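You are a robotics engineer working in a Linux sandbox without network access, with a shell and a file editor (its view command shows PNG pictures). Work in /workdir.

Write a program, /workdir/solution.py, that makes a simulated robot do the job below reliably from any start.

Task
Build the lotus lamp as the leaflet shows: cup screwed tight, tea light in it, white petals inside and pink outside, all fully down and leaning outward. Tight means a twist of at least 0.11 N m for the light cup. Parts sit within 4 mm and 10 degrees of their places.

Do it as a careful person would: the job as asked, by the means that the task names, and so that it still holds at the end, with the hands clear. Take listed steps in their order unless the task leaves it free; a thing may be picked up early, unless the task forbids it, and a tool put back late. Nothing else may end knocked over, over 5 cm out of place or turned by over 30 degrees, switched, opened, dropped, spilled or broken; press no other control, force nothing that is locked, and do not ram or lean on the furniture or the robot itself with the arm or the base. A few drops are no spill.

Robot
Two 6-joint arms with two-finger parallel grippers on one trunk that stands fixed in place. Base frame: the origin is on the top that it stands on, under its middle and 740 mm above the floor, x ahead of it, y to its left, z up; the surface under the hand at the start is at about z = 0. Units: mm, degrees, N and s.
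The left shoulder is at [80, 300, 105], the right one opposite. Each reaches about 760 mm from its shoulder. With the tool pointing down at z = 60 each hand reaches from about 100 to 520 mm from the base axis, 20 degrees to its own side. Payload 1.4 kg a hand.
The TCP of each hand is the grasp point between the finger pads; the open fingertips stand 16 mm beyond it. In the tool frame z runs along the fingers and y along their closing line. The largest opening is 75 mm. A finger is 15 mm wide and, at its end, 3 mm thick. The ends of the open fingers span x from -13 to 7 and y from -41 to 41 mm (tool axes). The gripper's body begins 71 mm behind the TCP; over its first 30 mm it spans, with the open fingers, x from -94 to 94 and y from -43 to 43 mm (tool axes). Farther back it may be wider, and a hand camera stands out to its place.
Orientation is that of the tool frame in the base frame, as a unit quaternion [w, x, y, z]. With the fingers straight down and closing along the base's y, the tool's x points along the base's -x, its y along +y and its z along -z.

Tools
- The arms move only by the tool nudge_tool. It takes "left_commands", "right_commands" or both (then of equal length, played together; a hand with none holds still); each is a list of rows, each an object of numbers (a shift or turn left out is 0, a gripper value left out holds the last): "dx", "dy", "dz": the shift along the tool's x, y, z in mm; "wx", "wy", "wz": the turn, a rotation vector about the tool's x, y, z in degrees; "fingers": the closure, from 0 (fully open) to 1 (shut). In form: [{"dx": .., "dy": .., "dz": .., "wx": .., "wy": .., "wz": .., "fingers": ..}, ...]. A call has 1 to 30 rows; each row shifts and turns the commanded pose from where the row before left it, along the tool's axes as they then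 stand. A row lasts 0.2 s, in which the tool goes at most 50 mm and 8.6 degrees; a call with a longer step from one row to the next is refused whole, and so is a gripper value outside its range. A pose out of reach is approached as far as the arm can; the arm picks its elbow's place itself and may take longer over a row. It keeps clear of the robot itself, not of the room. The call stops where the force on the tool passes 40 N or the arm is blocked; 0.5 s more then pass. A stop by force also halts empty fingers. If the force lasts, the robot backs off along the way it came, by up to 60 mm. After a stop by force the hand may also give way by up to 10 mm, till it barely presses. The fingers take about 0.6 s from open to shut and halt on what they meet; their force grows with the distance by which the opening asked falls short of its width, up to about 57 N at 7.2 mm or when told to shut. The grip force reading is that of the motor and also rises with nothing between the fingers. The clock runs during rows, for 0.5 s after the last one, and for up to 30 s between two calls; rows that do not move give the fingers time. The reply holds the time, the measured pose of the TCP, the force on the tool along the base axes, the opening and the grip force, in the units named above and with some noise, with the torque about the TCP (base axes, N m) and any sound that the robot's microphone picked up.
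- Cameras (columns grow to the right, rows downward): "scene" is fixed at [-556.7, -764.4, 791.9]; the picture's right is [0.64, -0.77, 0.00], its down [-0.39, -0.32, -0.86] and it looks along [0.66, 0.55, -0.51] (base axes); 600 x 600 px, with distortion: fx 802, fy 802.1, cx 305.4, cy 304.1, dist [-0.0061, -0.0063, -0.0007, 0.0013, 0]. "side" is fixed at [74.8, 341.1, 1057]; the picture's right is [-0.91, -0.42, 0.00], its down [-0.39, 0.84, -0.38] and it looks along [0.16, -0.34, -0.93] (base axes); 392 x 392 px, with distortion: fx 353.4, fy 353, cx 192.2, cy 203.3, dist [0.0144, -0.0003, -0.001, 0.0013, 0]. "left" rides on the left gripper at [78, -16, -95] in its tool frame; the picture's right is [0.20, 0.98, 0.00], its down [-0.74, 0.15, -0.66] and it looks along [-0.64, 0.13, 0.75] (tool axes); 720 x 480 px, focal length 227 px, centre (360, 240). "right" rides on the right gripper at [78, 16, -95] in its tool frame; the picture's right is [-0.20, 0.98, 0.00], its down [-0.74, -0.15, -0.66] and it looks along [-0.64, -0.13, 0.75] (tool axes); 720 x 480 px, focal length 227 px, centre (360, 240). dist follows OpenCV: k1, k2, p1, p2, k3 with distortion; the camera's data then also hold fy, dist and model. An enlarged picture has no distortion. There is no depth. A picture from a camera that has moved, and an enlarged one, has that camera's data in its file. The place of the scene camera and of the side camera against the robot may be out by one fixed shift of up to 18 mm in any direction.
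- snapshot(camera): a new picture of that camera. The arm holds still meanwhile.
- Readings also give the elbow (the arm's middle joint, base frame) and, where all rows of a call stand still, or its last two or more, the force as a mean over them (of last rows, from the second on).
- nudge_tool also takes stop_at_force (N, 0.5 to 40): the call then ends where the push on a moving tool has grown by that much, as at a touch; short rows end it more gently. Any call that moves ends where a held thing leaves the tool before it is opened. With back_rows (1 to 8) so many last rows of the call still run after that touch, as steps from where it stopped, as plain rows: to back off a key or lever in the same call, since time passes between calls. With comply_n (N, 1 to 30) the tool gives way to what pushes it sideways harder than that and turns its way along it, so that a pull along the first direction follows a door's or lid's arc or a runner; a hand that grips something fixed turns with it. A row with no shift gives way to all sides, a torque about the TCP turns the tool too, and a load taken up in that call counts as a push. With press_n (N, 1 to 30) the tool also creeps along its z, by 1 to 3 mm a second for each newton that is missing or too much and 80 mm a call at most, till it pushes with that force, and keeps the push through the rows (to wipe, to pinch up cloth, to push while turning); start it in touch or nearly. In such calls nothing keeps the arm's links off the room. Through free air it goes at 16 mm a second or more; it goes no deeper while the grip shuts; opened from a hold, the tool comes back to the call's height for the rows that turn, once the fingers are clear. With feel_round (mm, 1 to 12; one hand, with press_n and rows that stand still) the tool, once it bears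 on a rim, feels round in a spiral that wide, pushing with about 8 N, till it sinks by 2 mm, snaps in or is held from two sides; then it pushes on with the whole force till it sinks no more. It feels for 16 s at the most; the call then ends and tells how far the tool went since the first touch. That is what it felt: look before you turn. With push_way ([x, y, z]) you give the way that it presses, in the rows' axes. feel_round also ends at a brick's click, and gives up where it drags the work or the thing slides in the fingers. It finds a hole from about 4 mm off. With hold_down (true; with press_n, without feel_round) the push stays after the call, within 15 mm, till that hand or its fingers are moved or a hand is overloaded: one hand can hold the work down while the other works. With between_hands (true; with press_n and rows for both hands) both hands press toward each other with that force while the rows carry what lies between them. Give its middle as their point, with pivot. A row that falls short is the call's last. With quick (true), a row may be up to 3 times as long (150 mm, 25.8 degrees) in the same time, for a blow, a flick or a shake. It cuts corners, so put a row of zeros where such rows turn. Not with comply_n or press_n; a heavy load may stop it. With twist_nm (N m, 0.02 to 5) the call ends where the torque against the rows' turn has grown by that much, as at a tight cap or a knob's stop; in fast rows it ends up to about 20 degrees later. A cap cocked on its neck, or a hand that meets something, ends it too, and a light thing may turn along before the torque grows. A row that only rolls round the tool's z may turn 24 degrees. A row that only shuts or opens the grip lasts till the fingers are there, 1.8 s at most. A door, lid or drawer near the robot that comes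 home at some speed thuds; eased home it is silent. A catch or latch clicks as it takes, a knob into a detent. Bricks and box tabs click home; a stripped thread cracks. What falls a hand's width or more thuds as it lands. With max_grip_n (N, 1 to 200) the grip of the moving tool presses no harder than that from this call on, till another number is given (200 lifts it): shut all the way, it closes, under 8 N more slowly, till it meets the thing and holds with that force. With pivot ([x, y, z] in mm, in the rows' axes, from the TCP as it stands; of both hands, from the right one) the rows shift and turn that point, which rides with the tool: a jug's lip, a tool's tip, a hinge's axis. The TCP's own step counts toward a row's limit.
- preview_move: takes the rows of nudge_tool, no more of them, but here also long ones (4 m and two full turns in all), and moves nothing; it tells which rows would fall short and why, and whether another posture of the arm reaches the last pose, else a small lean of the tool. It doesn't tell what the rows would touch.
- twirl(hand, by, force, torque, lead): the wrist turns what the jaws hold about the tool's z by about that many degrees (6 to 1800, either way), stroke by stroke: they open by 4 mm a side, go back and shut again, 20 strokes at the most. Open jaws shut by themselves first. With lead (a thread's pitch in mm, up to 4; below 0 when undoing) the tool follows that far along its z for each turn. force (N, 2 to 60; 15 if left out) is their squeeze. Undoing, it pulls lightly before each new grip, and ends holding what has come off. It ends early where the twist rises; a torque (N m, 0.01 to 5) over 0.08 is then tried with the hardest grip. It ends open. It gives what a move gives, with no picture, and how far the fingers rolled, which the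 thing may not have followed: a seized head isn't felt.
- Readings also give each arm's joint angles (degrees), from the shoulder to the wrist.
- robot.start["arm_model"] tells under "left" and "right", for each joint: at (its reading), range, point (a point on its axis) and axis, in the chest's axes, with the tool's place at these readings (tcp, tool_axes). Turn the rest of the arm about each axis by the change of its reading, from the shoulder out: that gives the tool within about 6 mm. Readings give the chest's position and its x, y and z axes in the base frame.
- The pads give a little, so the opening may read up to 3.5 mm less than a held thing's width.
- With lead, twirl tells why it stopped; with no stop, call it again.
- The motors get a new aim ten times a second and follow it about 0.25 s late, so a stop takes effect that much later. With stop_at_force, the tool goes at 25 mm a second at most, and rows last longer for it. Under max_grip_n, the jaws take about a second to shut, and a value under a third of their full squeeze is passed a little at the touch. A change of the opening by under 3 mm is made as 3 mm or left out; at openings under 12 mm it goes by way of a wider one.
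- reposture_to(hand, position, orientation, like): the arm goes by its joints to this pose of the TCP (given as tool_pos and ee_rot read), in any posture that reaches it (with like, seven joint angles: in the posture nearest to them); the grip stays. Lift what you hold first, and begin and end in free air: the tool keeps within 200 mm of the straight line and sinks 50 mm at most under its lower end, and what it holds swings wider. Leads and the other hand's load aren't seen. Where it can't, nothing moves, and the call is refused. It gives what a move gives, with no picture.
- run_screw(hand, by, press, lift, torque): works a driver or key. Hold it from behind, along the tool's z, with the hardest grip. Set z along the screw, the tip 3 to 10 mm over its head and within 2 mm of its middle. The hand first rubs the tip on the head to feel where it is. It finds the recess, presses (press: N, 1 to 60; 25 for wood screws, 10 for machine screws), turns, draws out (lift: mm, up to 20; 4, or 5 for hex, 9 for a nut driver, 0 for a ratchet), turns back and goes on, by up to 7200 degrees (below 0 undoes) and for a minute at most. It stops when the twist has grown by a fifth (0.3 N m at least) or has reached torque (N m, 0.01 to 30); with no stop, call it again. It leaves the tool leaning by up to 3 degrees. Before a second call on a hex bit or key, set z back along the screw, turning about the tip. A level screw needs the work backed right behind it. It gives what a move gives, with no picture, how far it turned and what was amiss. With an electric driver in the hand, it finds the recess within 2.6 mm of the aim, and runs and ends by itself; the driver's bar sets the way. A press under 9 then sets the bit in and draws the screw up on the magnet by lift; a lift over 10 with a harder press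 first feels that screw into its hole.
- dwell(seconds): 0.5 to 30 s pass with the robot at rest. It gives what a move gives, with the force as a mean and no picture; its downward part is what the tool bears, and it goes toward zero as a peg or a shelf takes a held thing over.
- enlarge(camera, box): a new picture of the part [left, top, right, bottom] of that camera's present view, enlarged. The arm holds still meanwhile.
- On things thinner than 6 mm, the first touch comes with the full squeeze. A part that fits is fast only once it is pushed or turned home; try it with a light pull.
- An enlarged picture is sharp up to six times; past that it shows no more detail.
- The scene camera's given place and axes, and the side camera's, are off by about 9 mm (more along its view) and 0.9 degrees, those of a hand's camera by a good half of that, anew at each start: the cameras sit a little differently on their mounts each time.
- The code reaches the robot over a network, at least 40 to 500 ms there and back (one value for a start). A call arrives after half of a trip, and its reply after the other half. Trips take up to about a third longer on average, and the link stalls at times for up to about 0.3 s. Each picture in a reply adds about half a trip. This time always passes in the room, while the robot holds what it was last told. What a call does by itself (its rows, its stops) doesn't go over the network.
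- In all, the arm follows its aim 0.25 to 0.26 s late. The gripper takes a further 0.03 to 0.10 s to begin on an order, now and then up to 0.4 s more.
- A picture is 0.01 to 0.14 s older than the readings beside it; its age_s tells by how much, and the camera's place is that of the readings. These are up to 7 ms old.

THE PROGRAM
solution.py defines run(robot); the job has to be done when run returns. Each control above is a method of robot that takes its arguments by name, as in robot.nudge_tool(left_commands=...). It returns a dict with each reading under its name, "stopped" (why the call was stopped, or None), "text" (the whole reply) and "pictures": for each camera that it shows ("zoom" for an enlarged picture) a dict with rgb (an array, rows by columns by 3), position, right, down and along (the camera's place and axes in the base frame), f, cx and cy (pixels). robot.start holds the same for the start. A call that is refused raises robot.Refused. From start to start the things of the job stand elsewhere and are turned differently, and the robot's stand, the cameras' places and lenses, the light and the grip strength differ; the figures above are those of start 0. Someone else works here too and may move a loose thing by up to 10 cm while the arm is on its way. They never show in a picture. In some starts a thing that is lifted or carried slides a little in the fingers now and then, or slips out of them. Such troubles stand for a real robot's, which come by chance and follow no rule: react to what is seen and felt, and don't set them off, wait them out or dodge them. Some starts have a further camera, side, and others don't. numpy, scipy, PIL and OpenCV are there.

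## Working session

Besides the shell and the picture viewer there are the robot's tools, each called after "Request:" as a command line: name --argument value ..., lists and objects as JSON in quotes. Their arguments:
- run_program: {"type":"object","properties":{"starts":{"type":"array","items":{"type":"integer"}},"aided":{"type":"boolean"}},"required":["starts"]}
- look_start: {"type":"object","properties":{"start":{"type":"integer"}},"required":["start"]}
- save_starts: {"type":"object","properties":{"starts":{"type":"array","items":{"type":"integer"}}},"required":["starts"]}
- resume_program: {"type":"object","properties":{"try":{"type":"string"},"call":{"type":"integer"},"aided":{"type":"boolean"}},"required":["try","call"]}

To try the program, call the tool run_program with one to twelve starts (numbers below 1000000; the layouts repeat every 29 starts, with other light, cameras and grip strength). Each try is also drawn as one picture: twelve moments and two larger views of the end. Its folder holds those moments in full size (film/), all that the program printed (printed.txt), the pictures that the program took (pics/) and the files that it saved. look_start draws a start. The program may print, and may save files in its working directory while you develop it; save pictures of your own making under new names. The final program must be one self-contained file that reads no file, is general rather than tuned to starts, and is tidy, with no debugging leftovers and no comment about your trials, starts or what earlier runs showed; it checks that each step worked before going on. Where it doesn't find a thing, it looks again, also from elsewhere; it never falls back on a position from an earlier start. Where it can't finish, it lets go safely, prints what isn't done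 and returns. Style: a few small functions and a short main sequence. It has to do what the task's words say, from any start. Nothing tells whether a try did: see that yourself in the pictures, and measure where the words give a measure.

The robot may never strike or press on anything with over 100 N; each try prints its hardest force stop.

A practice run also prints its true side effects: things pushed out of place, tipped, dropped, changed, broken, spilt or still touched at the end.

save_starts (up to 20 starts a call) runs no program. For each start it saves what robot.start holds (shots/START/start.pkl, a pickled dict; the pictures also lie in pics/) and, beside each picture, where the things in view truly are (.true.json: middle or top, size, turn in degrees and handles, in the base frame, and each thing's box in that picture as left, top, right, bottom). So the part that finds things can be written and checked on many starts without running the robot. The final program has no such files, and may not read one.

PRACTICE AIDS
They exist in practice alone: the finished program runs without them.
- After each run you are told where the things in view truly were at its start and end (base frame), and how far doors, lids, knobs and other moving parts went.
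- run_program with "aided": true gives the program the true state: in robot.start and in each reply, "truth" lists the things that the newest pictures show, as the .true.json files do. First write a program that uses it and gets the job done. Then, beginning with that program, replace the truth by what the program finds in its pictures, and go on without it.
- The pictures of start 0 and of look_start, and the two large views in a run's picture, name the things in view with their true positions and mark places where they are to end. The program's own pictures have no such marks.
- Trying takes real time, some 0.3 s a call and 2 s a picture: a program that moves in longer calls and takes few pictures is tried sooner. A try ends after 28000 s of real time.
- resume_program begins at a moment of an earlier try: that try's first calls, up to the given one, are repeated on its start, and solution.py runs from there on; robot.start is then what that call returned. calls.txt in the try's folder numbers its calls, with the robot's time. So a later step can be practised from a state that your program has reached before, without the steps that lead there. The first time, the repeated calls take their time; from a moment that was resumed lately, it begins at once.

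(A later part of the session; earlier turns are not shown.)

```bash
cd /workdir; cat src/d_view.py src/e_calibrate.py src/g_setup.py
```

```text
# ---------------------------------------------------------------- pictures

OTHER, TABLE, ROSE, PALE, GREY, YELLOW, GREEN, WOOD, HIDDEN = range(9)
LOOKS = {'white': {PALE: 1, GREY: .7}, 'pink': {ROSE: 1}, 'yellow': {YELLOW: 1, WOOD: .7}, 'wood': {WOOD: 1},
         'gold': {YELLOW: 1, WOOD: 1, PALE: .7, GREY: .7, OTHER: .7}}


def tones(rgb):
    """Redness, blueness and lightness of each pixel."""
    r, g, b = cv2.split(np.log(cv2.GaussianBlur(rgb.astype(np.float32), (0, 0), .9) + 4))
    return np.dstack([r - g, b - g, g])


def table_tone(rgb):
    """The tone of the table, the bluest large surface; all colours are judged against it."""
    pixels = tones(rgb)[::4, ::4].reshape(-1, 3)
    pixels = pixels[pixels[:, 2] > 3.7]
    blue = pixels[:, 1] - pixels[:, 0]
    tone = np.median(pixels[(blue > np.percentile(blue, 82)) & (blue < np.percentile(blue, 92))], 0)
    for _ in range(4):
        tone = np.median(pixels[norm(pixels[:, :2] - tone[:2]) < .1], 0)
    return tone


def label(red, blue, light):
    plain = (abs(red - .22) < .15) & (abs(blue + .2) < .17)
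    table = (abs(red) < .16) & (abs(blue) < .13) & (blue - red > -.13) | (abs(red + .15) < .15) & (abs(blue - .12) < .12)
    rules = {TABLE: table, ROSE: (red > .42) & (blue > -.2) & (blue < .35 * red), PALE: plain & (light > .1),
             GREY: plain, YELLOW: (blue < -.95) & (red > .2), GREEN: (red < -.05) & (blue < -.3),
             WOOD: (blue < -.37) & (red > .1)}
    return np.select(list(rules.values()), list(rules), OTHER).astype(np.uint8)


class View:
    """A hand camera's picture, with each pixel labelled by its colour."""

    def __init__(self, arm, picture):
        self.arm, self.focal, self.rgb = arm, picture['f'], np.ascontiguousarray(picture['rgb'], np.uint8)
        self.slack = .01    # by how much the camera's place may be out
        self.centre = np.array([picture['cx'], picture['cy']]) - .5
        reading = arm.reading.copy()
        axes = np.array([picture[axis] for axis in ('right', 'down', 'along')]).T
        reading[:3, :3] = Rotation.from_matrix(axes @ arm.lens[:3, :3].T).as_matrix()
        self.q = unchain(inv(arm.shoulder) @ reading)[0]
        self.place(arm.camera(self.q))
        red, blue, light = cv2.split(tones(self.rgb) - arm.table_tone)
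        self.labels, self.light = label(red, blue, light), np.exp(light / 2).astype(np.float16)

    def place(self, pose):
        self.pose, self.inverse = pose, inv(pose)

    def project(self, points):
        seen = apply(self.inverse, points)
        return self.focal * seen[..., :2] / np.maximum(seen[..., 2:], 1) + self.centre

    def scale(self, points):
        """Pixels to the millimetre at these points."""
        return self.focal / np.maximum(apply(self.inverse, points)[..., 2], 1)

    def pick(self, image, pixels, outside):
        x, y = np.moveaxis(np.rint(np.clip(pixels, -1, 1e4)).astype(np.int32), -1, 0)
        height, width = image.shape
        inside = (x >= 0) & (y >= 0) & (x < width) & (y < height)
        return np.where(inside, image[np.clip(y, 0, height - 1), np.clip(x, 0, width - 1)], outside)

    def colours(self, points):
        return self.pick(self.labels, self.project(points), HIDDEN)

    def hide(self, centres, radii):
        """Marks the convex hull of these balls as hidden."""
        front = apply(self.inverse, centres)[:, 2] > radii + 5
        rings = facing(centres[front] - self.pose[:3, 3])[:, None] @ np.c_[circle(1, count=10), np.zeros(10)][..., None]
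        points = centres[front, None] + rings[..., :3, 0] * radii[front, None, None]
        if len(points):
            pixels = np.clip(self.project(points.reshape(-1, 3)), -8000, 8000).astype(np.int32)
            cv2.fillConvexPoly(self.labels, cv2.convexHull(pixels), HIDDEN)

    def field(self, colour, pixels):
        """How much these pixels look like the inside of a solid of that colour; nan where it can't be told."""
        labels = self.pick(self.labels, pixels, HIDDEN)
        if colour in LOOKS:
            return likeness(colour)[labels]
        covered = np.isin(labels, (HIDDEN, ROSE, PALE, GREY, TABLE) if colour == 'light' else HIDDEN)
        return np.where(covered, np.nan, 2 * self.pick(self.light, pixels, 0).astype(float))

    def match(self, colour, points, normals, reach):
        """For each edge point: how far along its normal (mm) the edge lies, whether one is found, and whether one should be."""
        scale, steps = self.scale(points), np.arange(-10, 11)
        offsets = np.maximum(reach * scale / 10, .5)[:, None] * np.arange(-13, 14)
        beside = normals[:, None, ::-1] * [1, -1] * np.array([-1.5, 0, 1.5])[:, None, None, None]
        pixels = np.clip(self.project(points)[:, None] + offsets[..., None] * normals[:, None] + beside, -9, 9999)
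        like = self.field(colour, pixels).mean(0)
        rgb = cv2.remap(self.rgb, pixels.reshape(-1, 27, 2).astype(np.float32), None, cv2.INTER_LINEAR).reshape(3, -1, 27, 3).mean(0)
        change, hue, leaving = fall(rgb), unit(rgb[:, 3:24] + 4), fall(like)
        darker = (change * hue).sum(-1)
        contrast = norm(change - darker[..., None] * hue / 2) / norm(rgb.mean(1) + 15)[:, None]
        inside = np.nan_to_num(like[:, :21] + like[:, np.r_[0, 1, :19]]) > .6 if colour in LOOKS else darker > 0
        peaks = (contrast >= ndimage.maximum_filter1d(contrast, 3).clip(.08)) & (abs(steps) < 10) & np.isfinite(leaving) & inside
        merit = contrast.clip(0, .25) + .15 * ndimage.maximum_filter1d(np.nan_to_num(leaving).clip(0), 5)
        best = (peaks * merit / (1 + (steps / 6) ** 2)).argmax(1)[:, None]
        weights = (contrast - np.take_along_axis(contrast, best, 1) / 2).clip(0) * (abs(steps + 10 - best) <= 3) + 1e-9
        in_view = np.isfinite(leaving[:, 10])
        found = peaks.any(1) & in_view
        due = in_view & ((colour not in LOOKS) | ~(like[:, 6:21] > .6).all(1))
        return (weights * offsets[:, 3:24]).sum(1) / weights.sum(1) / scale, found, found | due


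def fall(values):
    """By how much values fall along lines of 27, at the middle 21."""
    return sum(w * (values[:, 3 - k:24 - k] - values[:, 3 + k:24 + k]) for k, w in ((1, .3), (2, .4), (3, .3)))


def shown(part, pose, views):
    """The share of the part's middle that has its colour in these pictures, where nothing hides it."""
    colour, points, _ = part.probes[0]
    labels = np.concatenate([view.colours(apply(pose, points)) for view in views])
    own = likeness(colour)[labels] > 0
    return (own.sum() + 2) / ((own | ~np.isin(labels, (HIDDEN, ROSE, PALE))).sum() + 3)


def likeness(colour):
    return np.array([LOOKS[colour].get(kind, 0) for kind in range(HIDDEN)] + [np.nan])


@dataclass
class Fit:
    pose: np.ndarray
    share: float    # of the visible outline that lies on edges in the pictures
    count: int      # of the edge points that do
    spread: np.ndarray  # covariance of a shift and a turn about the shape's centre
    shifts: np.ndarray  # of the shape in each view, within its slack


def edge_equations(shape, pose, view, reach):
    """For each edge found: how a small motion of the shape moves it, how far it is off, and its noise."""
    equations, visible = [np.zeros((0, 8))], 0
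    for colour, points, normals in shape.edges(view, pose):
        if not len(points):
            continue
        miss, found, seen = view.match(colour, points, normals, reach)
        rays = apply(view.inverse, points)
        push = np.c_[normals, -(normals * rays[:, :2]).sum(1) / rays[:, 2]] @ view.pose[:3, :3].T
        lever = np.radians(np.cross(points - apply(pose, shape.centre), push))
        equations.append(np.c_[push, lever, miss, np.hypot(.2, .5 / view.scale(points))][found])
        visible += seen.sum()
    return np.vstack(equations), visible


def covariance(doubt, size):
    return doubt if np.ndim(doubt) == 2 else np.eye(size) * np.square(doubt)


def fit(shape, pose, views, doubt=(6, 6, 6, 8, 8, 8), reaches=(6, 4, 3, 2, 1.2, 1)):
    """The pose near `pose` that lays the shape's edges on the pictures. `doubt` tells how far off it may be,
    and each view's slack how far off its camera may be: both as standard deviations, or as a covariance."""
    prior = inv(block_diag(covariance(doubt, 6), *[covariance(view.slack, 3) for view in views]))
    total = np.zeros(len(prior))
    for reach in reaches:
        blocks, visible = [], 0
        for k, view in enumerate(views):
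            rows, seen = edge_equations(shape, shift(*total[6 + 3 * k:9 + 3 * k]) @ pose, view, reach)
            blocks.append(np.c_[rows[:, :6], np.kron(np.eye(len(views))[k], rows[:, :3]), rows[:, 6:]])
            visible += seen
        rows = np.vstack(blocks)
        slopes, miss, noise = rows[:, :-2], rows[:, -2], np.maximum(rows[:, -1], (reach - 1) / 4)
        step = np.zeros(len(prior))
        for tolerance in (4, 2, 1.5, 1.5):
            weights = 1 / (noise ** 2 + ((miss - slopes @ step) / tolerance) ** 2) / shape.redundancy
            normal = (slopes.T * weights) @ slopes + prior
            step = np.linalg.solve(normal, (slopes.T * weights) @ miss - prior @ total)
        total += step
        pivot = shift(*apply(pose, shape.centre))
        pose = pivot @ motion(step[:6]) @ inv(pivot) @ pose
    count = int((abs(miss - slopes @ step) < 2 * noise).sum())
    return Fit(pose, count / max(visible, 1), count, inv(normal)[:6, :6], total[6:].reshape(-1, 3))


def best_fit(part, guesses, views, reaches=(8, 6, 4, 3, 2, 1.3, 1, 1, 1), favour=None):
    """The best of the fits from these guesses; the first is favoured by a factor."""
    fits = [fit(part, pose, views, doubt, reaches) for pose, doubt in guesses]
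    return max(fits, key=lambda found: found.share * found.count ** .5 * ((favour or part.favour) if found is fits[0] else 1))


# ---------------------------------------------------------------- finding the base, calibrating the arms

def base_place(view, near, within):
    """Where a picture shows a yellow disc in a green ring, within that distance of `near`."""
    steps = np.arange(-within - 76, within + 77, 3.)
    radius = np.hypot(*np.meshgrid(*[np.arange(-75, 76, 3.)] * 2))
    disc, ring = [(zone / zone.sum()).astype(np.float32) for zone in ((radius > 26) & (radius < 47), (radius > 52) & (radius < 72))]
    top, tier = [view.colours(grid(near[0] + steps, near[1] + steps, [z])).reshape(len(steps), -1) for z in (YELLOW_TOP, GREEN_TOP)]
    score = sum(cv2.matchTemplate(image.astype(np.float32), kernel, cv2.TM_CCORR) for image, kernel in (
        (1. * (top == YELLOW) - (top == GREEN) - np.isin(top, (TABLE, WOOD)), disc),
        (1. * (tier == GREEN) - .5 * (tier == YELLOW) - np.isin(tier, (TABLE, WOOD)), ring)))
    i, j = np.unravel_index(score.argmax(), score.shape)
    return shift(near[0] + steps[i + 25], near[1] + steps[j + 25]) if score.max() > .35 else None


def base_turn(view, pose):
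    """The pose turned, by 36 degrees at most, so that its slots lie on the dark places."""
    poses = pose @ turn('z', np.arange(-36, 36.))
    inside, beside = [view.field('light', view.project(apply(poses, apply(BASE.slots, spots).reshape(-1, 3))))
                      for spots in (grid((-6, 6), (-1.5, 1.5), [0]), grid((-14, 14), (-1.5, 1.5), [0]))]
    return poses[np.nansum(beside - inside, 1).argmax()]


def sight_base(view, guess, within):
    """The base's pose in one picture, or None. It is sought within that distance of the guess."""
    fits = [fit(BASE, guess, [view], (3, 3, 3, 1, 1, 2), (3, 2, 1.2, 1, 1))]
    place = base_place(view, guess[:2, 3], within)
    if place is not None:
        pose = fit(DRUM, place @ turn('z', twist(guess)[5]), [view], (15, 15, 15, 3, 3, 1), (10, 7, 4, 2)).pose
        pose = fit(BASE, base_turn(view, pose), [view], (15, 15, 15, 5, 5, 15), (4, 3)).pose
        fits.insert(0, fit(BASE, base_turn(view, pose), [view], (15, 15, 15, 5, 5, 15), (4, 3, 2, 1.2, 1, 1)))
    return next((found for found in fits if found.share > .72 and found.count * found.share ** 2 > 32), None)


@dataclass
class Sighting:
    """The base as one arm's camera saw it."""
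    arm: Arm
    q: np.ndarray
    seen: np.ndarray
    weight: np.ndarray

    @classmethod
    def of(cls, view, found):
        spread = 4 * found.spread + np.diag([.3, .3, .3, .08, .08, .08]) ** 2
        return cls(view.arm, view.q, view.inverse @ found.pose @ shift(*BASE.centre), inv(np.linalg.cholesky(spread)))


def adjust(arms, sightings, moved_at=None):
    """The arms' errors and the base's last pose that explain the sightings best, and the misfit of each.
    If `moved_at` is given, the base was moved just before that sighting."""
    count = len(Arm.DOUBT)
    q, seen, weights = [np.array([getattr(s, key) for s in sightings]) for key in ('q', 'seen', 'weight')]
    later = np.arange(len(sightings)) >= (moved_at or 0)

    def tops(x):
        poses = np.zeros((len(sightings), 4, 4))
        for arm, errors in zip(arms, x[:-6].reshape(2, count)):
            own = np.array([s.arm is arm for s in sightings])
            poses[own] = arm.camera(q[own], errors) @ seen[own]
        return poses

    def misfits(x):
        poses, (east, north, yaw) = tops(x), np.where(later[:, None], x[-3:], x[-6:-3]).T
        turned = twist(poses @ turn('z', -yaw))
        turned[:, 5] = (turned[:, 5] + 36) % 72 - 36
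        off = (weights @ (turned - np.c_[east, north, np.full(len(q), YELLOW_TOP), np.zeros((len(q), 3))])[..., None])[..., 0]
        return np.r_[off.ravel(), x[:-6] / np.tile(Arm.DOUBT, 2)]

    x = np.r_[arms[0].errors, arms[1].errors, np.zeros(6)]
    x[-6:] = twist(tops(x)[[0, -1]])[:, [0, 1, 5]].ravel()
    result = least_squares(misfits, x, x_scale='jac', ftol=1e-4)
    errors, (east, north, yaw) = result.x[:-6].reshape(2, count), result.x[-3:]
    return result.cost, errors, shift(east, north) @ turn('z', yaw), norm(result.fun[:6 * len(q)].reshape(-1, 6))


def telling_views(cell, arm, target, count):
    """Viewpoints on the base that together tell most about the arm's errors, in a short order."""
    q, _ = cell.viewpoints(arm, target, 150, max(300, norm(target - arm.shoulder[:3, 3]) - 250), 38, 12000)
    q = q[cell.visible(arm, arm.camera(q)[:, :3, 3], target + circle(40, count=6)).mean(1) > .8]
    if not len(q):
        raise Trouble('the %s arm cannot see the base' % arm.name)
    top = shift(*target)
    seen = inv(arm.camera(q)) @ top
    slopes = np.stack([twist(inv(top) @ arm.camera(q, arm.errors + change) @ seen) for change in np.diag(Arm.DOUBT)], -1)
    slopes /= np.array([.4, .4, .5, .2, .2, .15])[:, None] * np.maximum(norm(seen[:, :3, 3]) / 200, 1)[:, None, None]
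    gains, known, chosen = slopes.transpose(0, 2, 1) @ slopes, np.eye(len(Arm.DOUBT)), []
    for _ in range(count):
        best = np.linalg.slogdet(known + gains)[1].argmax()
        known, chosen = known + gains[best], chosen + [q[best]]
        gains[best] = 0
    return short_order(arm.q, chosen)


def short_order(start, stops):
    stops, ordered = list(stops), [start]
    while stops:
        ordered.append(stops.pop(np.argmin([abs(stop - ordered[-1]).max() for stop in stops])))
    return ordered[1:]


def search_base(cell, arm):
    """Looks over the table till the base is in view."""
    middle = np.array([400., 80, 50])
    for attempt in range(8):
        q, ways = cell.viewpoints(arm, middle + attempt * RNG.normal(0, 20, 3) * [1, 2, 0], 280, 420, 35)
        cell.travel(arm, q[(norm((q - arm.q) * LEVERS) - 500 * ways[:, 2]).argmin()])
        view = cell.look(arm)
        place = base_place(view, middle, 300)
        if place is not None and place[0, 3] < 560:
            return place
    raise Trouble('the base is not to be seen')


def look_at_base(cell, arm, base):
    """A picture of the base from where the arm stands and the base's pose in it; wider if it isn't where it was."""
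    for radius, within in ((105, 45), (230, 140)):
        view = cell.look(arm, apply(base, BASE.centre), radius)
        found = sight_base(view, base, within)
        if found:
            break
    return view, found


def find_base(cell, arm, base):
    """The pose that the base has now."""
    for attempt, steepness in enumerate((1, .9, 1, .85, .95)):
        guess = base if attempt < 2 else search_base(cell, arm) @ turn('z', twist(base)[5])
        q, ways = cell.viewpoints(arm, apply(guess, BASE.centre), 170, 380, 40)
        if len(q):
            efforts = norm((q - arm.q) * LEVERS) * RNG.uniform(1, 1 + attempt, len(q))
            cell.travel(arm, q[(efforts + 900 * (1 + attempt) * abs(ways[:, 2] - steepness)).argmin()])
            _, found = look_at_base(cell, arm, guess)
            if found:
                return upright(found.pose)
    raise Trouble('the base cannot be measured')


def calibrate(cell):
    """Learns both arms' errors from many looks at the base, and returns the base's pose."""
    sightings, base = [], None
    for arm, count in zip(cell.arms * 3, (2, 7, 6, 1, 3, 3)):
        cell.park(cell.other(arm))
        base = search_base(cell, arm) if base is None else base
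        for q in telling_views(cell, arm, apply(base, BASE.centre), count):
            cell.travel(arm, q)
            view, found = look_at_base(cell, arm, base)
            if found:
                sightings.append(Sighting.of(view, found))
                base = upright(found.pose)
        if min(sum(s.arm is arm for s in sightings) for arm in cell.arms) < 6 or count > 3:
            continue
        cost, errors, base, misfits = adjust(cell.arms, sightings)
        if misfits.max() > 8:
            cost, errors, base, misfits = min((adjust(cell.arms, sightings, k) for k in range(1, len(sightings))), key=lead)
        if misfits.max() <= 8:
            cell.arms[0].errors, cell.arms[1].errors = errors
            return base
        sightings.pop(misfits.argmax())
    raise Trouble('the arms could not be calibrated')
```

```bash
cd /workdir; cat src/f_cell.py src/g_survey.py
```

```text
# ---------------------------------------------------------------- moving and looking

LEAN = .45      # of the leaflet


def joint_line(start, end, step):
    count = int(norm((end - start) * LEVERS) / step) + 1
    return np.linspace(start, end, count + 1)[1:]


def ball_gaps(centres, radii, others, other_radii):
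    """For each ball, the gap to the nearest of the others."""
    gaps = np.full(centres.shape[:-1], 99.)
    reach = radii[:, None] + 30
    near = ((centres > (others - other_radii[:, None]).min(0) - reach)
            & (centres < (others + other_radii[:, None]).max(0) + reach)).all(-1)
    gaps[near] = (cdist(centres[near], others) - other_radii).min(1)
    return np.where(near, gaps - radii, 99.)


def in_sight(eyes, points, centres, radii, beyond=0.):
    """For each eye and point: whether the line through them misses the balls, up to so far beyond the point."""
    seen = np.zeros((len(eyes), len(points)), bool)
    for k, offsets in enumerate(centres - eyes[:, None]):
        rays = points - eyes[k]
        along = unit(rays) @ offsets.T
        hit = along > np.sqrt(np.maximum((offsets ** 2).sum(1) - radii ** 2, 0))
        seen[k] = ~(hit & (along < norm(rays)[:, None] + beyond)).any(1)
    return seen


class Cell:
    """The robot in its room. It moves the arms clear of all that is known to be there."""
    MAST = np.vstack([circle(45, 20), circle(45, 60), *[circle(30, z, 12) for z in range(80, 500, 20)]])

    def __init__(self, robot):
        self.robot = robot
        self.arms = [Arm(name, robot.start) for name in ('left', 'right')]
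        self.middle = 0.    # of the strip of the table that is surveyed
        self.forget(100.)

    def forget(self, height):
        """Takes the table for unknown: the arms then stay so high above it, and well before the leaflet."""
        self.floor, self.wall, self.obstacles = height, 500., {}
        self.put('mast', self.MAST)

    def other(self, arm):
        return self.arms[arm is self.arms[0]]

    def put(self, key, points):
        """Enters an obstacle; with None, takes it out."""
        self.obstacles.pop(key, None)
        if points is not None:
            self.obstacles[key] = points
        self.tree = cKDTree(np.vstack(list(self.obstacles.values())))

    def room_gaps(self, points):
        """Distances from the table, the things on it, the leaflet behind them and whatever is beside the surveyed strip."""
        x, y, z = np.moveaxis(points, -1, 0)
        beside = np.maximum(610 - abs(y - self.middle), z - np.clip(x - 200, 80, 300))
        gaps = np.minimum.reduce([z - self.floor, .9 * (self.wall + LEAN * z - x), beside])
        low = (z < 220) | (x < 120) | (x > 500)
        gaps[low] = np.minimum(gaps[low], self.tree.query(points[low], distance_upper_bound=80)[0])
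        return gaps

    def clearance(self, arm, q, width=None, ahead=False):
        """The least gap of the arm and its load at these joint angles; more room is left far from the fingertips.
        For planning `ahead`, the load is left out and the other arm is taken as parked."""
        other = self.other(arm)
        centres, radii = arm.balls(q, width)
        radii = radii + arm.padding
        own = norm(centres[..., 64:90:2, None, :] - centres[..., None, 98:, :]) - radii[64:90:2, None] - radii[98:]
        centres, radii = centres[..., :101, :], radii[:101]
        if arm.load and not ahead:
            centres = np.concatenate([centres, apply(arm.tool(q) @ arm.hold, arm.load.balls)], -2)
            radii = np.r_[radii, np.full(len(arm.load.balls), 2.)]
        gaps = np.minimum(self.room_gaps(centres) - radii,
                          ball_gaps(centres, radii, *(other.balls(other.rest) if ahead else other.body())))
        wrist = apply(turn('z', -q[..., 0]) @ chain(q)[4], np.zeros(3))[..., 0]
        guard = arm.guard(q, arm.width if width is None else width)
        return np.minimum.reduce([gaps.min(-1), own.min((-1, -2)) + 15, 3 * (guard - 3), wrist - 40])

    def command(self, mover, tool, **arguments):
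        try:
            reply = dict(getattr(self.robot, tool)(**arguments))
        except self.robot.Refused as refusal:
            raise Trouble('a move was refused: %s' % refusal) from None
        if 'out of reach' in reply['text']:
            reply['stopped'] = reply['stopped'] or 'out of reach'
        for arm in self.arms:
            arm.read(reply)
            if reply['stopped'] and arm is mover or max(apart(arm.aim, arm.reading) / np.array([20, 5])) > 1:
                arm.aim = arm.reading
        for arm in self.arms:
            if arm.load and (arm.width < 3.5 or arm is mover and 'left the tool' in reply['text']):
                part, arm.load = arm.load, None
                raise Trouble('the %s slipped out of the fingers' % part.name)
        return reply

    def follow(self, arm, path, **options):
        """Drives through these joint angles, a row each. Tells why it stopped, or None."""
        for poses in np.array_split(arm.shoulder @ chain(np.array(path))[-1], (len(path) + 29) // 30):
            steps = twist(inv(np.concatenate([[arm.aim], poses[:-1]])) @ poses)
            arm.aim = poses[-1]
            stopped = self.rows(arm, [dict(zip(('dx', 'dy', 'dz', 'wx', 'wy', 'wz'), step)) for step in steps.tolist()], **options)
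            if stopped:
                return stopped
        return None

    def rows(self, arm, rows, **options):
        return self.command(arm, 'nudge_tool', **{arm.name + '_commands': rows}, **options)['stopped']

    def open_to(self, arm, width):
        arm.pinching, arm.load = False, None
        self.rows(arm, [{'fingers': float(np.clip(1 - width / 75, 0, 1))}])

    def shut(self, arm, force):
        arm.pinching = True
        self.rows(arm, [{'fingers': 1.}], max_grip_n=force)

    def slide(self, arm, pose, step=20., **options):
        """Moves the tool straight to a true pose."""
        path, spare = arm.solve(between(arm.tool(arm.goal()), pose, step, min(step, 7)))
        if spare.min() < -2:
            raise NoWay('the straight way leaves the reach of the arm')
        return self.follow(arm, path, **options)

    def withdraw(self, arm, pose):
        """Moves the tool straight toward a true pose, as far as the arm reaches."""
        path, spare = arm.solve(between(arm.tool(arm.goal()), pose, 10, 5))
        within = np.minimum.accumulate(np.minimum(spare + 2, arm.guard(path, arm.width))) > 0
        if within.any():
            self.follow(arm, path[within])

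    def settle(self, arm, pose, point):
        """Makes up for the joints' friction, which keeps this point of the tool from its place at that pose."""
        for _ in range(2):
            miss = apply(pose, point) - apply(arm.tool(), point)
            if 1.2 < norm(miss) < 6:
                self.slide(arm, shift(*miss) @ arm.tool(arm.goal()))

    def come_down(self, arm, pose, point, rounds):
        """Brings this point of the tool down to its place at that pose, and tells the aim that does so.
        Friction holds each joint back against its last motion, so the same way is gone again with that lag made up for."""
        goal, above = arm.solve(shift(z=[0, 9]) @ pose)[0]
        run_up = np.copysign(np.maximum(abs(above - goal), STICKING), above - goal) * np.array([1, 1, .6, .3, 0])[:, None]
        aim = pose
        for _ in range(rounds):
            path = arm.solve(aim)[0] + run_up
            self.follow(arm, [*joint_line(arm.goal(), path[0], 12), *path[1:]])
            miss = apply(pose, point) - apply(arm.tool(), point)
            aim = shift(*np.clip(miss, -5, 5)) @ aim
            if norm(miss[:2]) < .45:
                break
        return shift(0, 0, miss[2]) @ arm.tool(arm.goal())

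    def route(self, arm, goal):
        """Joint angles to pass on a free way to the goal."""
        ends = np.array([arm.q, goal])
        tight = np.minimum(self.clearance(arm, ends), 12) - 1.5
        if tight[1] < -4:
            raise NoWay('no room for the %s arm at its goal' % arm.name)

        def free(start, end):
            path = joint_line(start, end, 10)
            wanted = np.minimum((tight + .1 * norm((path[:, None] - ends) * LEVERS)).min(1), 12)
            return all((self.clearance(arm, path[i::4]) > wanted[i::4]).all() for i in range(min(4, len(path))))

        if free(*ends):
            return [goal]
        trees = [[[end]] for end in ends]
        for attempt in range(500):
            spread = np.array([10, 12, 12, 15, 15, 20]) * (.5 + attempt / 50) ** .5
            share = RNG.choice([0, .5, 1])
            via = np.clip(ends[0] + share * (ends[1] - ends[0]) + [0, -12, 0, 0, 0, 0] + spread * RNG.normal(size=6), LOW + 3, HIGH - 3)
            if self.clearance(arm, via) < 12 or via[2] < 22 or not 10 < via[1:4].sum() < 270:
                continue
            ways = [next((way + [via] for way in [tree[0], *sorted(tree[1:], key=lambda w: norm((w[-1] - via) * LEVERS))[:2]]
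                          if free(way[-1], via)), None) for tree in trees]
            if all(ways):
                return ways[0][1:] + ways[1][-2::-1]
            for tree, way in zip(trees, ways):
                tree += [way] if way else []
        raise NoWay('no free way for the %s arm' % arm.name)

    def travel(self, arm, goal, opening=None):
        """Goes to these joint angles by a free way, with the fingers so far open."""
        if opening is not None and opening < arm.width - 1:
            self.open_to(arm, opening)
        arm.realign(.25)
        path, start = [], arm.goal()
        for end in self.route(arm, goal):
            shares = np.linspace(0, 1, 101)
            poses = chain(start + shares[:, None] * (end - start))[-1]
            distance, angle = apart(poses[:-1], poses[1:])
            effort = np.r_[0, np.cumsum(np.maximum(distance / 45, angle / 8))]
            shares = np.interp(np.linspace(0, effort[-1], int(effort[-1]) + 2)[1:], effort, shares)
            path += [*(start + shares[:, None] * (end - start)), end]
            start = end
        stopped = self.follow(arm, path[:-1])
        if stopped not in (None, 'out of reach'):
            raise Trouble('the %s arm was held up: %s' % (arm.name, stopped))
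        if max(apart(arm.tool(), arm.tool(goal)) / np.array([18, 5])) > 1:
            raise NoWay('the %s arm does not get to its goal' % arm.name)
        if opening is not None and opening > arm.width + 1:
            self.open_to(arm, opening)

    def park(self, arm):
        if not arm.parked():
            self.travel(arm, arm.rest)

    def look(self, arm, target=None, radius=None):
        """A picture from the arm's camera, enlarged around the target if there is one."""
        if target is None:
            picture = self.robot.snapshot(camera=arm.name)['pictures'][arm.name]
        else:
            x, y, z = apply(inv(arm.camera(arm.q)), target)
            half = np.clip(227 * radius * norm([x, y, z]) / z ** 2, 40, 240) * np.array([1.5, 1])
            middle = np.clip(227 * np.array([x, y]) / z + (360, 240), half, (720, 480) - half)
            box = [int(edge) for edge in (*(middle - half), *(middle + half))]
            picture = self.robot.enlarge(camera=arm.name, box=box)['pictures']['zoom']
        view = View(arm, picture)
        for body in self.arms:
            centres, radii = body.balls(body.q)
            for name, lump in LUMPS.items():
                if body is not arm or name != 'camera':
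                    view.hide(centres[lump], radii[lump] * 1.15 + .7)
        return view

    def viewpoints(self, arm, target, near, far, elevation=30., count=4000):
        """Free joint angles from which the camera looks at the target, and the directions it is seen from."""
        ways = unit(RNG.normal(size=(count, 3)) + [0, 0, .7])
        ways = ways[ways[:, 2] > np.sin(np.radians(elevation))]
        roll, down, aside, distance = RNG.uniform((0, -28, -27, near), (360, -14, 27, far), (len(ways), 4)).T
        cameras = shift(*(target + ways * distance[:, None]).T) @ facing(-ways) @ turn('z', roll) @ turn('y', aside) @ turn('x', down)
        q, spare = arm.solve(cameras @ inv(arm.eye()))
        q, ways, eyes = [values[spare > 4][:300] for values in (q, ways, cameras[:, :3, 3])]
        centres, radii = arm.balls(q)
        good = in_sight(eyes, target[None], centres[:, 93:], radii[93:] + 25)[:, 0] & (self.clearance(arm, q) > 14)
        good &= ball_gaps(centres, radii + 15, *self.other(arm).body()).min(-1) > 25
        return q[good], ways[good]

    def visible(self, arm, eyes, points):
        """Which of the points the arm's camera sees from each of these places."""
        near = [apply(body.tool() @ body.hold, body.load.skin) for body in self.arms if body.load]
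        near = np.vstack(near + [self.tree.data[self.tree.query_ball_point(points.mean(0), 130)]])
        near = near[(cdist(near, points).min(1) > 7) & (near[:, 2] > points[:, 2].min())]
        near = np.unique(np.round(near / 6) * 6, axis=0)
        centres, radii = self.other(arm).balls(self.other(arm).q)
        return in_sight(eyes, points, near, 4.5) & in_sight(eyes, points, centres, radii * 1.15 + 1, 1e3)


# ---------------------------------------------------------------- surveying the table

def sharpness(eyes, points, seen):
    """For each eye and point: what a picture tells of the point's place, as an inverse covariance."""
    rays = points - eyes[:, None]
    across = np.eye(3) - unit(rays)[..., :, None] * unit(rays)[..., None, :]
    return across * (seen / (.3 + norm(rays) / 500))[..., None, None] ** 2


def overviews(cell, arm, told, places, count=7):
    """Wide pictures that add most to what is `told` of the places on the arm's side of the table."""
    cell.park(cell.other(arm))
    cell.open_to(arm, 15)
    targets = grid((150, 320, 500), cell.middle + np.arange(-400, 401, 160), [0])
    q = np.vstack([cell.viewpoints(arm, target, 260, 400, 45, 600)[0][:30] for target in targets if target[1] * arm.side > -100])
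    centres, radii = arm.balls(q)
    clear = (centres[:, :93, 2].min(1) > 170) & (abs(centres[:, :93, 1] - cell.middle).max(1) < 600)
    q, centres = q[clear], centres[clear]
    cameras = arm.camera(q)
    rays, eyes = apply(inv(cameras), places), cameras[:, :3, 3]
    seen = ((abs(rays[..., :2]) < rays[..., 2:] * [1.5, 1]).all(-1) & in_sight(eyes, places, centres[:, 1::2], radii[1::2] + 5)
            & in_sight(eyes, places, *[balls[90:] for balls in cell.other(arm).body()]))
    gains, chosen = sharpness(eyes, places, seen * unit(eyes[:, None] - places)[..., 2]), []
    for _ in range(count):
        best = (np.linalg.slogdet(told + gains)[1] @ (places[:, 1] * arm.side > -100)).argmax()
        told += gains[best]
        chosen.append(q[best])
        gains[best] = 0
    for q in short_order(arm.q, chosen):
        cell.travel(arm, q)
        view = cell.look(arm)
        view.slack = 1.
        yield view


class Evidence:
    """For each little cube of the space over the table: the share of the pictures that show each colour there."""
    STEP, SHAPE = 4., (175, 311, 26)
    KINDS = dict(LOOKS, gold={YELLOW: 1, WOOD: 1}, table={TABLE: 1}, foreign={OTHER: 1, GREEN: 1})

    def __init__(self, views, middle):
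        self.views, self.origin = views, np.array([24, middle - 620, 1])
        places = self.origin + self.STEP * grid(*map(range, self.SHAPE[:2]), [0])
        values = np.array([[looks.get(kind, 0) for kind in range(HIDDEN)] for looks in self.KINDS.values()])
        shares = np.zeros((len(values), len(places), self.SHAPE[2]), np.float32)
        for layer in range(self.SHAPE[2]):
            points, votes = places + (0, 0, self.STEP * layer), np.zeros((HIDDEN + 1, len(places)))
            for view in views:
                votes[view.colours(points), np.arange(len(points))] += np.minimum(view.scale(points), 1) ** 2
            shares[..., layer] = values @ votes[:HIDDEN] / (votes[:HIDDEN].sum(0) + .1)
        self.shares = dict(zip(self.KINDS, shares.reshape(-1, *self.SHAPE)))
        self.places = places.reshape(*self.SHAPE[:2], 3)[..., :2]
        self.solid = self.shares['table'] < .01

    def cubes(self, points):
        return tuple(np.clip(np.rint((points - self.origin) / self.STEP).astype(int), 0, np.array(self.SHAPE) - 1).T)

    def footprint(self, points):
        """The places on the table under these points, with a margin."""
        marks = np.zeros(self.SHAPE[:2], bool)
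        marks[self.cubes(points)[:2]] = True
        return ndimage.binary_fill_holes(ndimage.maximum_filter(marks, 5))

    def explain(self, points, colours=('white', 'pink', 'gold')):
        """Clears these colours at, over and under the points of a thing that is known."""
        marks = np.zeros(self.SHAPE, bool)
        marks[self.cubes(points)] = True
        marks = ndimage.maximum_filter(marks, (3, 3, 11))
        for kind in (*colours, 'table'):
            self.shares[kind][marks] = 0

    def best(self, part, near):
        """How well the part can explain the colours near that point (at most 1), and at which pose."""
        fields = [(self.shares[colour] - self.shares['table'], self.shares[colour]) for colour, _, _ in part.probes]
        middle = shift(*-part.core)

        def sample(field, points):
            return ndimage.map_coordinates(field, np.moveaxis((points - self.origin) / self.STEP, -1, 0), order=1, mode='nearest')

        def score(poses):
            inside, outside = [np.concatenate([sample(field[k], apply(poses @ middle, probe[1 + k]))
                                               for field, probe in zip(fields, part.probes)], -1) for k in (0, 1)]
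            lowest = apply(poses @ middle, part.balls)[..., 2].min(-1)
            likely = np.minimum(.03 * lowest, 0) - .004 * np.maximum(lowest - 8, 0) + .06 * poses[..., 2, 2]
            return inside.mean(-1) - 1.3 * outside.mean(-1) + likely

        seeds = near + RNG.normal(size=(4000, 3)) * [9, 9, 9]
        poses = shift(*seeds.T) @ turn('z', RNG.uniform(0, 360, len(seeds))) @ turn('x', RNG.uniform(0, 360, len(seeds)))
        scores = score(poses)
        for step, keep in zip(np.geomspace(6, 1, 30), np.geomspace(120, 6, 30).astype(int)):
            poses = poses[np.argsort(-scores)[:keep]]
            tries = poses[:, None] @ motion(RNG.normal(size=(keep, 16, 6)) * step * [1, 1, 1, 2, 2, 3] * RNG.random((keep, 16, 1)))
            tries[:, 0] = poses
            scores = score(tries)
            poses, scores = tries[np.arange(keep), scores.argmax(1)], scores.max(1)
        return scores.max(), Thing(part, poses[scores.argmax()] @ middle)

    def find(self, parts, allowed, known):
        """Things in the allowed places that may be one of these parts of one colour, each with a score; but no known ones."""
        found, untried = [], allowed.copy()
        like = self.shares[parts[0].colour]
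        for _ in range(len(parts) + 3):
            blobs = ndimage.uniform_filter(like - self.shares['table'], (6, 6, 3)) - .8 * ndimage.uniform_filter(like, (25, 25, 3))
            blobs = np.where(untried[..., None], blobs[..., :19] - .01 * np.arange(19), -1)
            spot = self.origin + self.STEP * np.array(np.unravel_index(blobs.argmax(), blobs.shape))
            untried &= norm(self.places - spot[:2]) > 15
            rough = [self.best(part, spot) for part in dict.fromkeys(parts)]
            fits = [(score, thing, best_fit(thing.part, thing.part.guesses(thing.pose), self.views, (8, 6, 4, 3, 2, 2)))
                    for score, thing in rough if score > max(.3, max(rough, key=lead)[0] - .2)]
            if fits:
                score, thing, fitted = max(fits, key=lambda item: item[0] + item[2].share)
                self.explain(np.vstack([thing.skin(), apply(fitted.pose, thing.part.skin)]))
                thing.pose = fitted.pose
                if allowed[self.cubes(thing.middle())[:2]] and all(norm(thing.middle() - other.middle()) > 18 for other in known):
                    found.append((score + fitted.share, thing))
        return found

    def racks(self):
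        wood, racks = (self.shares['wood'] - self.shares['table'])[..., 6], []
        for _ in range(3):
            blobs = ndimage.uniform_filter(wood, 47, mode='constant', cval=-1)
            if blobs.max() > .6:
                place = self.places.reshape(-1, 2)[blobs.argmax()]
                guesses = [(shift(*place) @ turn('z', yaw), (9, 9, 1, .2, .2, 9)) for yaw in range(0, 180, 30)]
                found = best_fit(RACK, guesses, self.views, (16, 12, 8, 5, 3, 2))
                wood = np.where(norm(self.places - place) < 130, -1, wood)
                racks += [Thing(RACK, upright(found.pose))] if found.share > .5 else []
        return racks

    def foot(self, known):
        """Along the table: where the cards at the back begin, as the table is not seen any farther."""
        covered = ndimage.minimum_filter1d(self.solid[..., 0] & ~known, 7, axis=0, origin=-3) & (self.places[..., 0] > 470)
        foot = np.where(covered, self.places[..., 0], 760).min(0)
        return ndimage.minimum_filter(ndimage.grey_closing(foot, 45), 9) - 2

    def clutter(self, known):
        """Points on the low things that are none of the known ones."""
        far = ~ndimage.maximum_filter(known, 11)[..., None]
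        solid = (self.solid & (far | (self.shares['foreign'] > .6)))[..., 1:8]
        solid &= ndimage.uniform_filter(solid.astype(np.float32), 3) > .3
        solid &= ~ndimage.binary_erosion(np.pad(solid, ((0, 0), (0, 0), (1, 0)), constant_values=True))[..., 1:]
        return self.origin + self.STEP * (np.argwhere(solid) + (0, 0, 1))


def read_table(views, base, built, wanted, doubted):
    """The wanted parts that these pictures show, and points on all else but the lamp: its base and the things on it.
    What seems to lie at one of the `doubted` places comes last."""
    middle, lamp = base[1, 3], np.vstack([apply(base, BASE.skin)] + [thing.skin() for thing in built])
    evidence = Evidence(views, middle)
    racks = evidence.racks()
    on_racks, on_lamp = evidence.footprint(np.vstack([Cell.MAST[:1]] + [rack.skin() for rack in racks])), evidence.footprint(lamp)
    evidence.explain(np.vstack([lamp[lamp[:, 2] < 20], Cell.MAST[Cell.MAST[:, 2] < 100]]))
    evidence.explain(lamp, ['gold'])
    for thing in built:
        evidence.explain(thing.skin(), [thing.part.colour])
    x, y = np.moveaxis(evidence.places, -1, 0)
    large = ndimage.grey_opening(evidence.solid[..., 1] & ~on_racks & ~on_lamp, 20, mode='nearest')
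    on_mounts = (x < 105) & (abs(abs(y) - 300) < 110)
    allowed = ~ndimage.maximum_filter(large, 5) & ~on_mounts & (abs(y - middle) < 575)
    found = []
    for colour, places in (('pink', allowed), ('white', allowed), ('gold', allowed & ~on_racks & ~on_lamp)):
        parts = [part for part in wanted if part.colour == colour]
        found += evidence.find(parts, places, built) if parts else []
    found = sorted(((.4 * sum(norm(thing.middle() - place) < 25 for place in doubted) - score, thing)
                    for score, thing in found if score > .85), key=lead)
    things = [thing for part in dict.fromkeys(wanted) for thing in [t for _, t in found if t.part is part][:wanted.count(part)]]
    known = on_racks | on_lamp | evidence.footprint(np.vstack([lamp] + [thing.skin() for thing in things]))
    foot = evidence.foot(known)
    evidence.solid[on_lamp | (x > ndimage.minimum_filter(foot, 15) - 32)] = False
    cards = [np.c_[foot + LEAN * z, y[0], np.full(len(foot), z)][::2] for z in range(0, 280, 7)]
    return things, np.vstack([evidence.clutter(known)] + cards + [rack.skin() for rack in racks])
```

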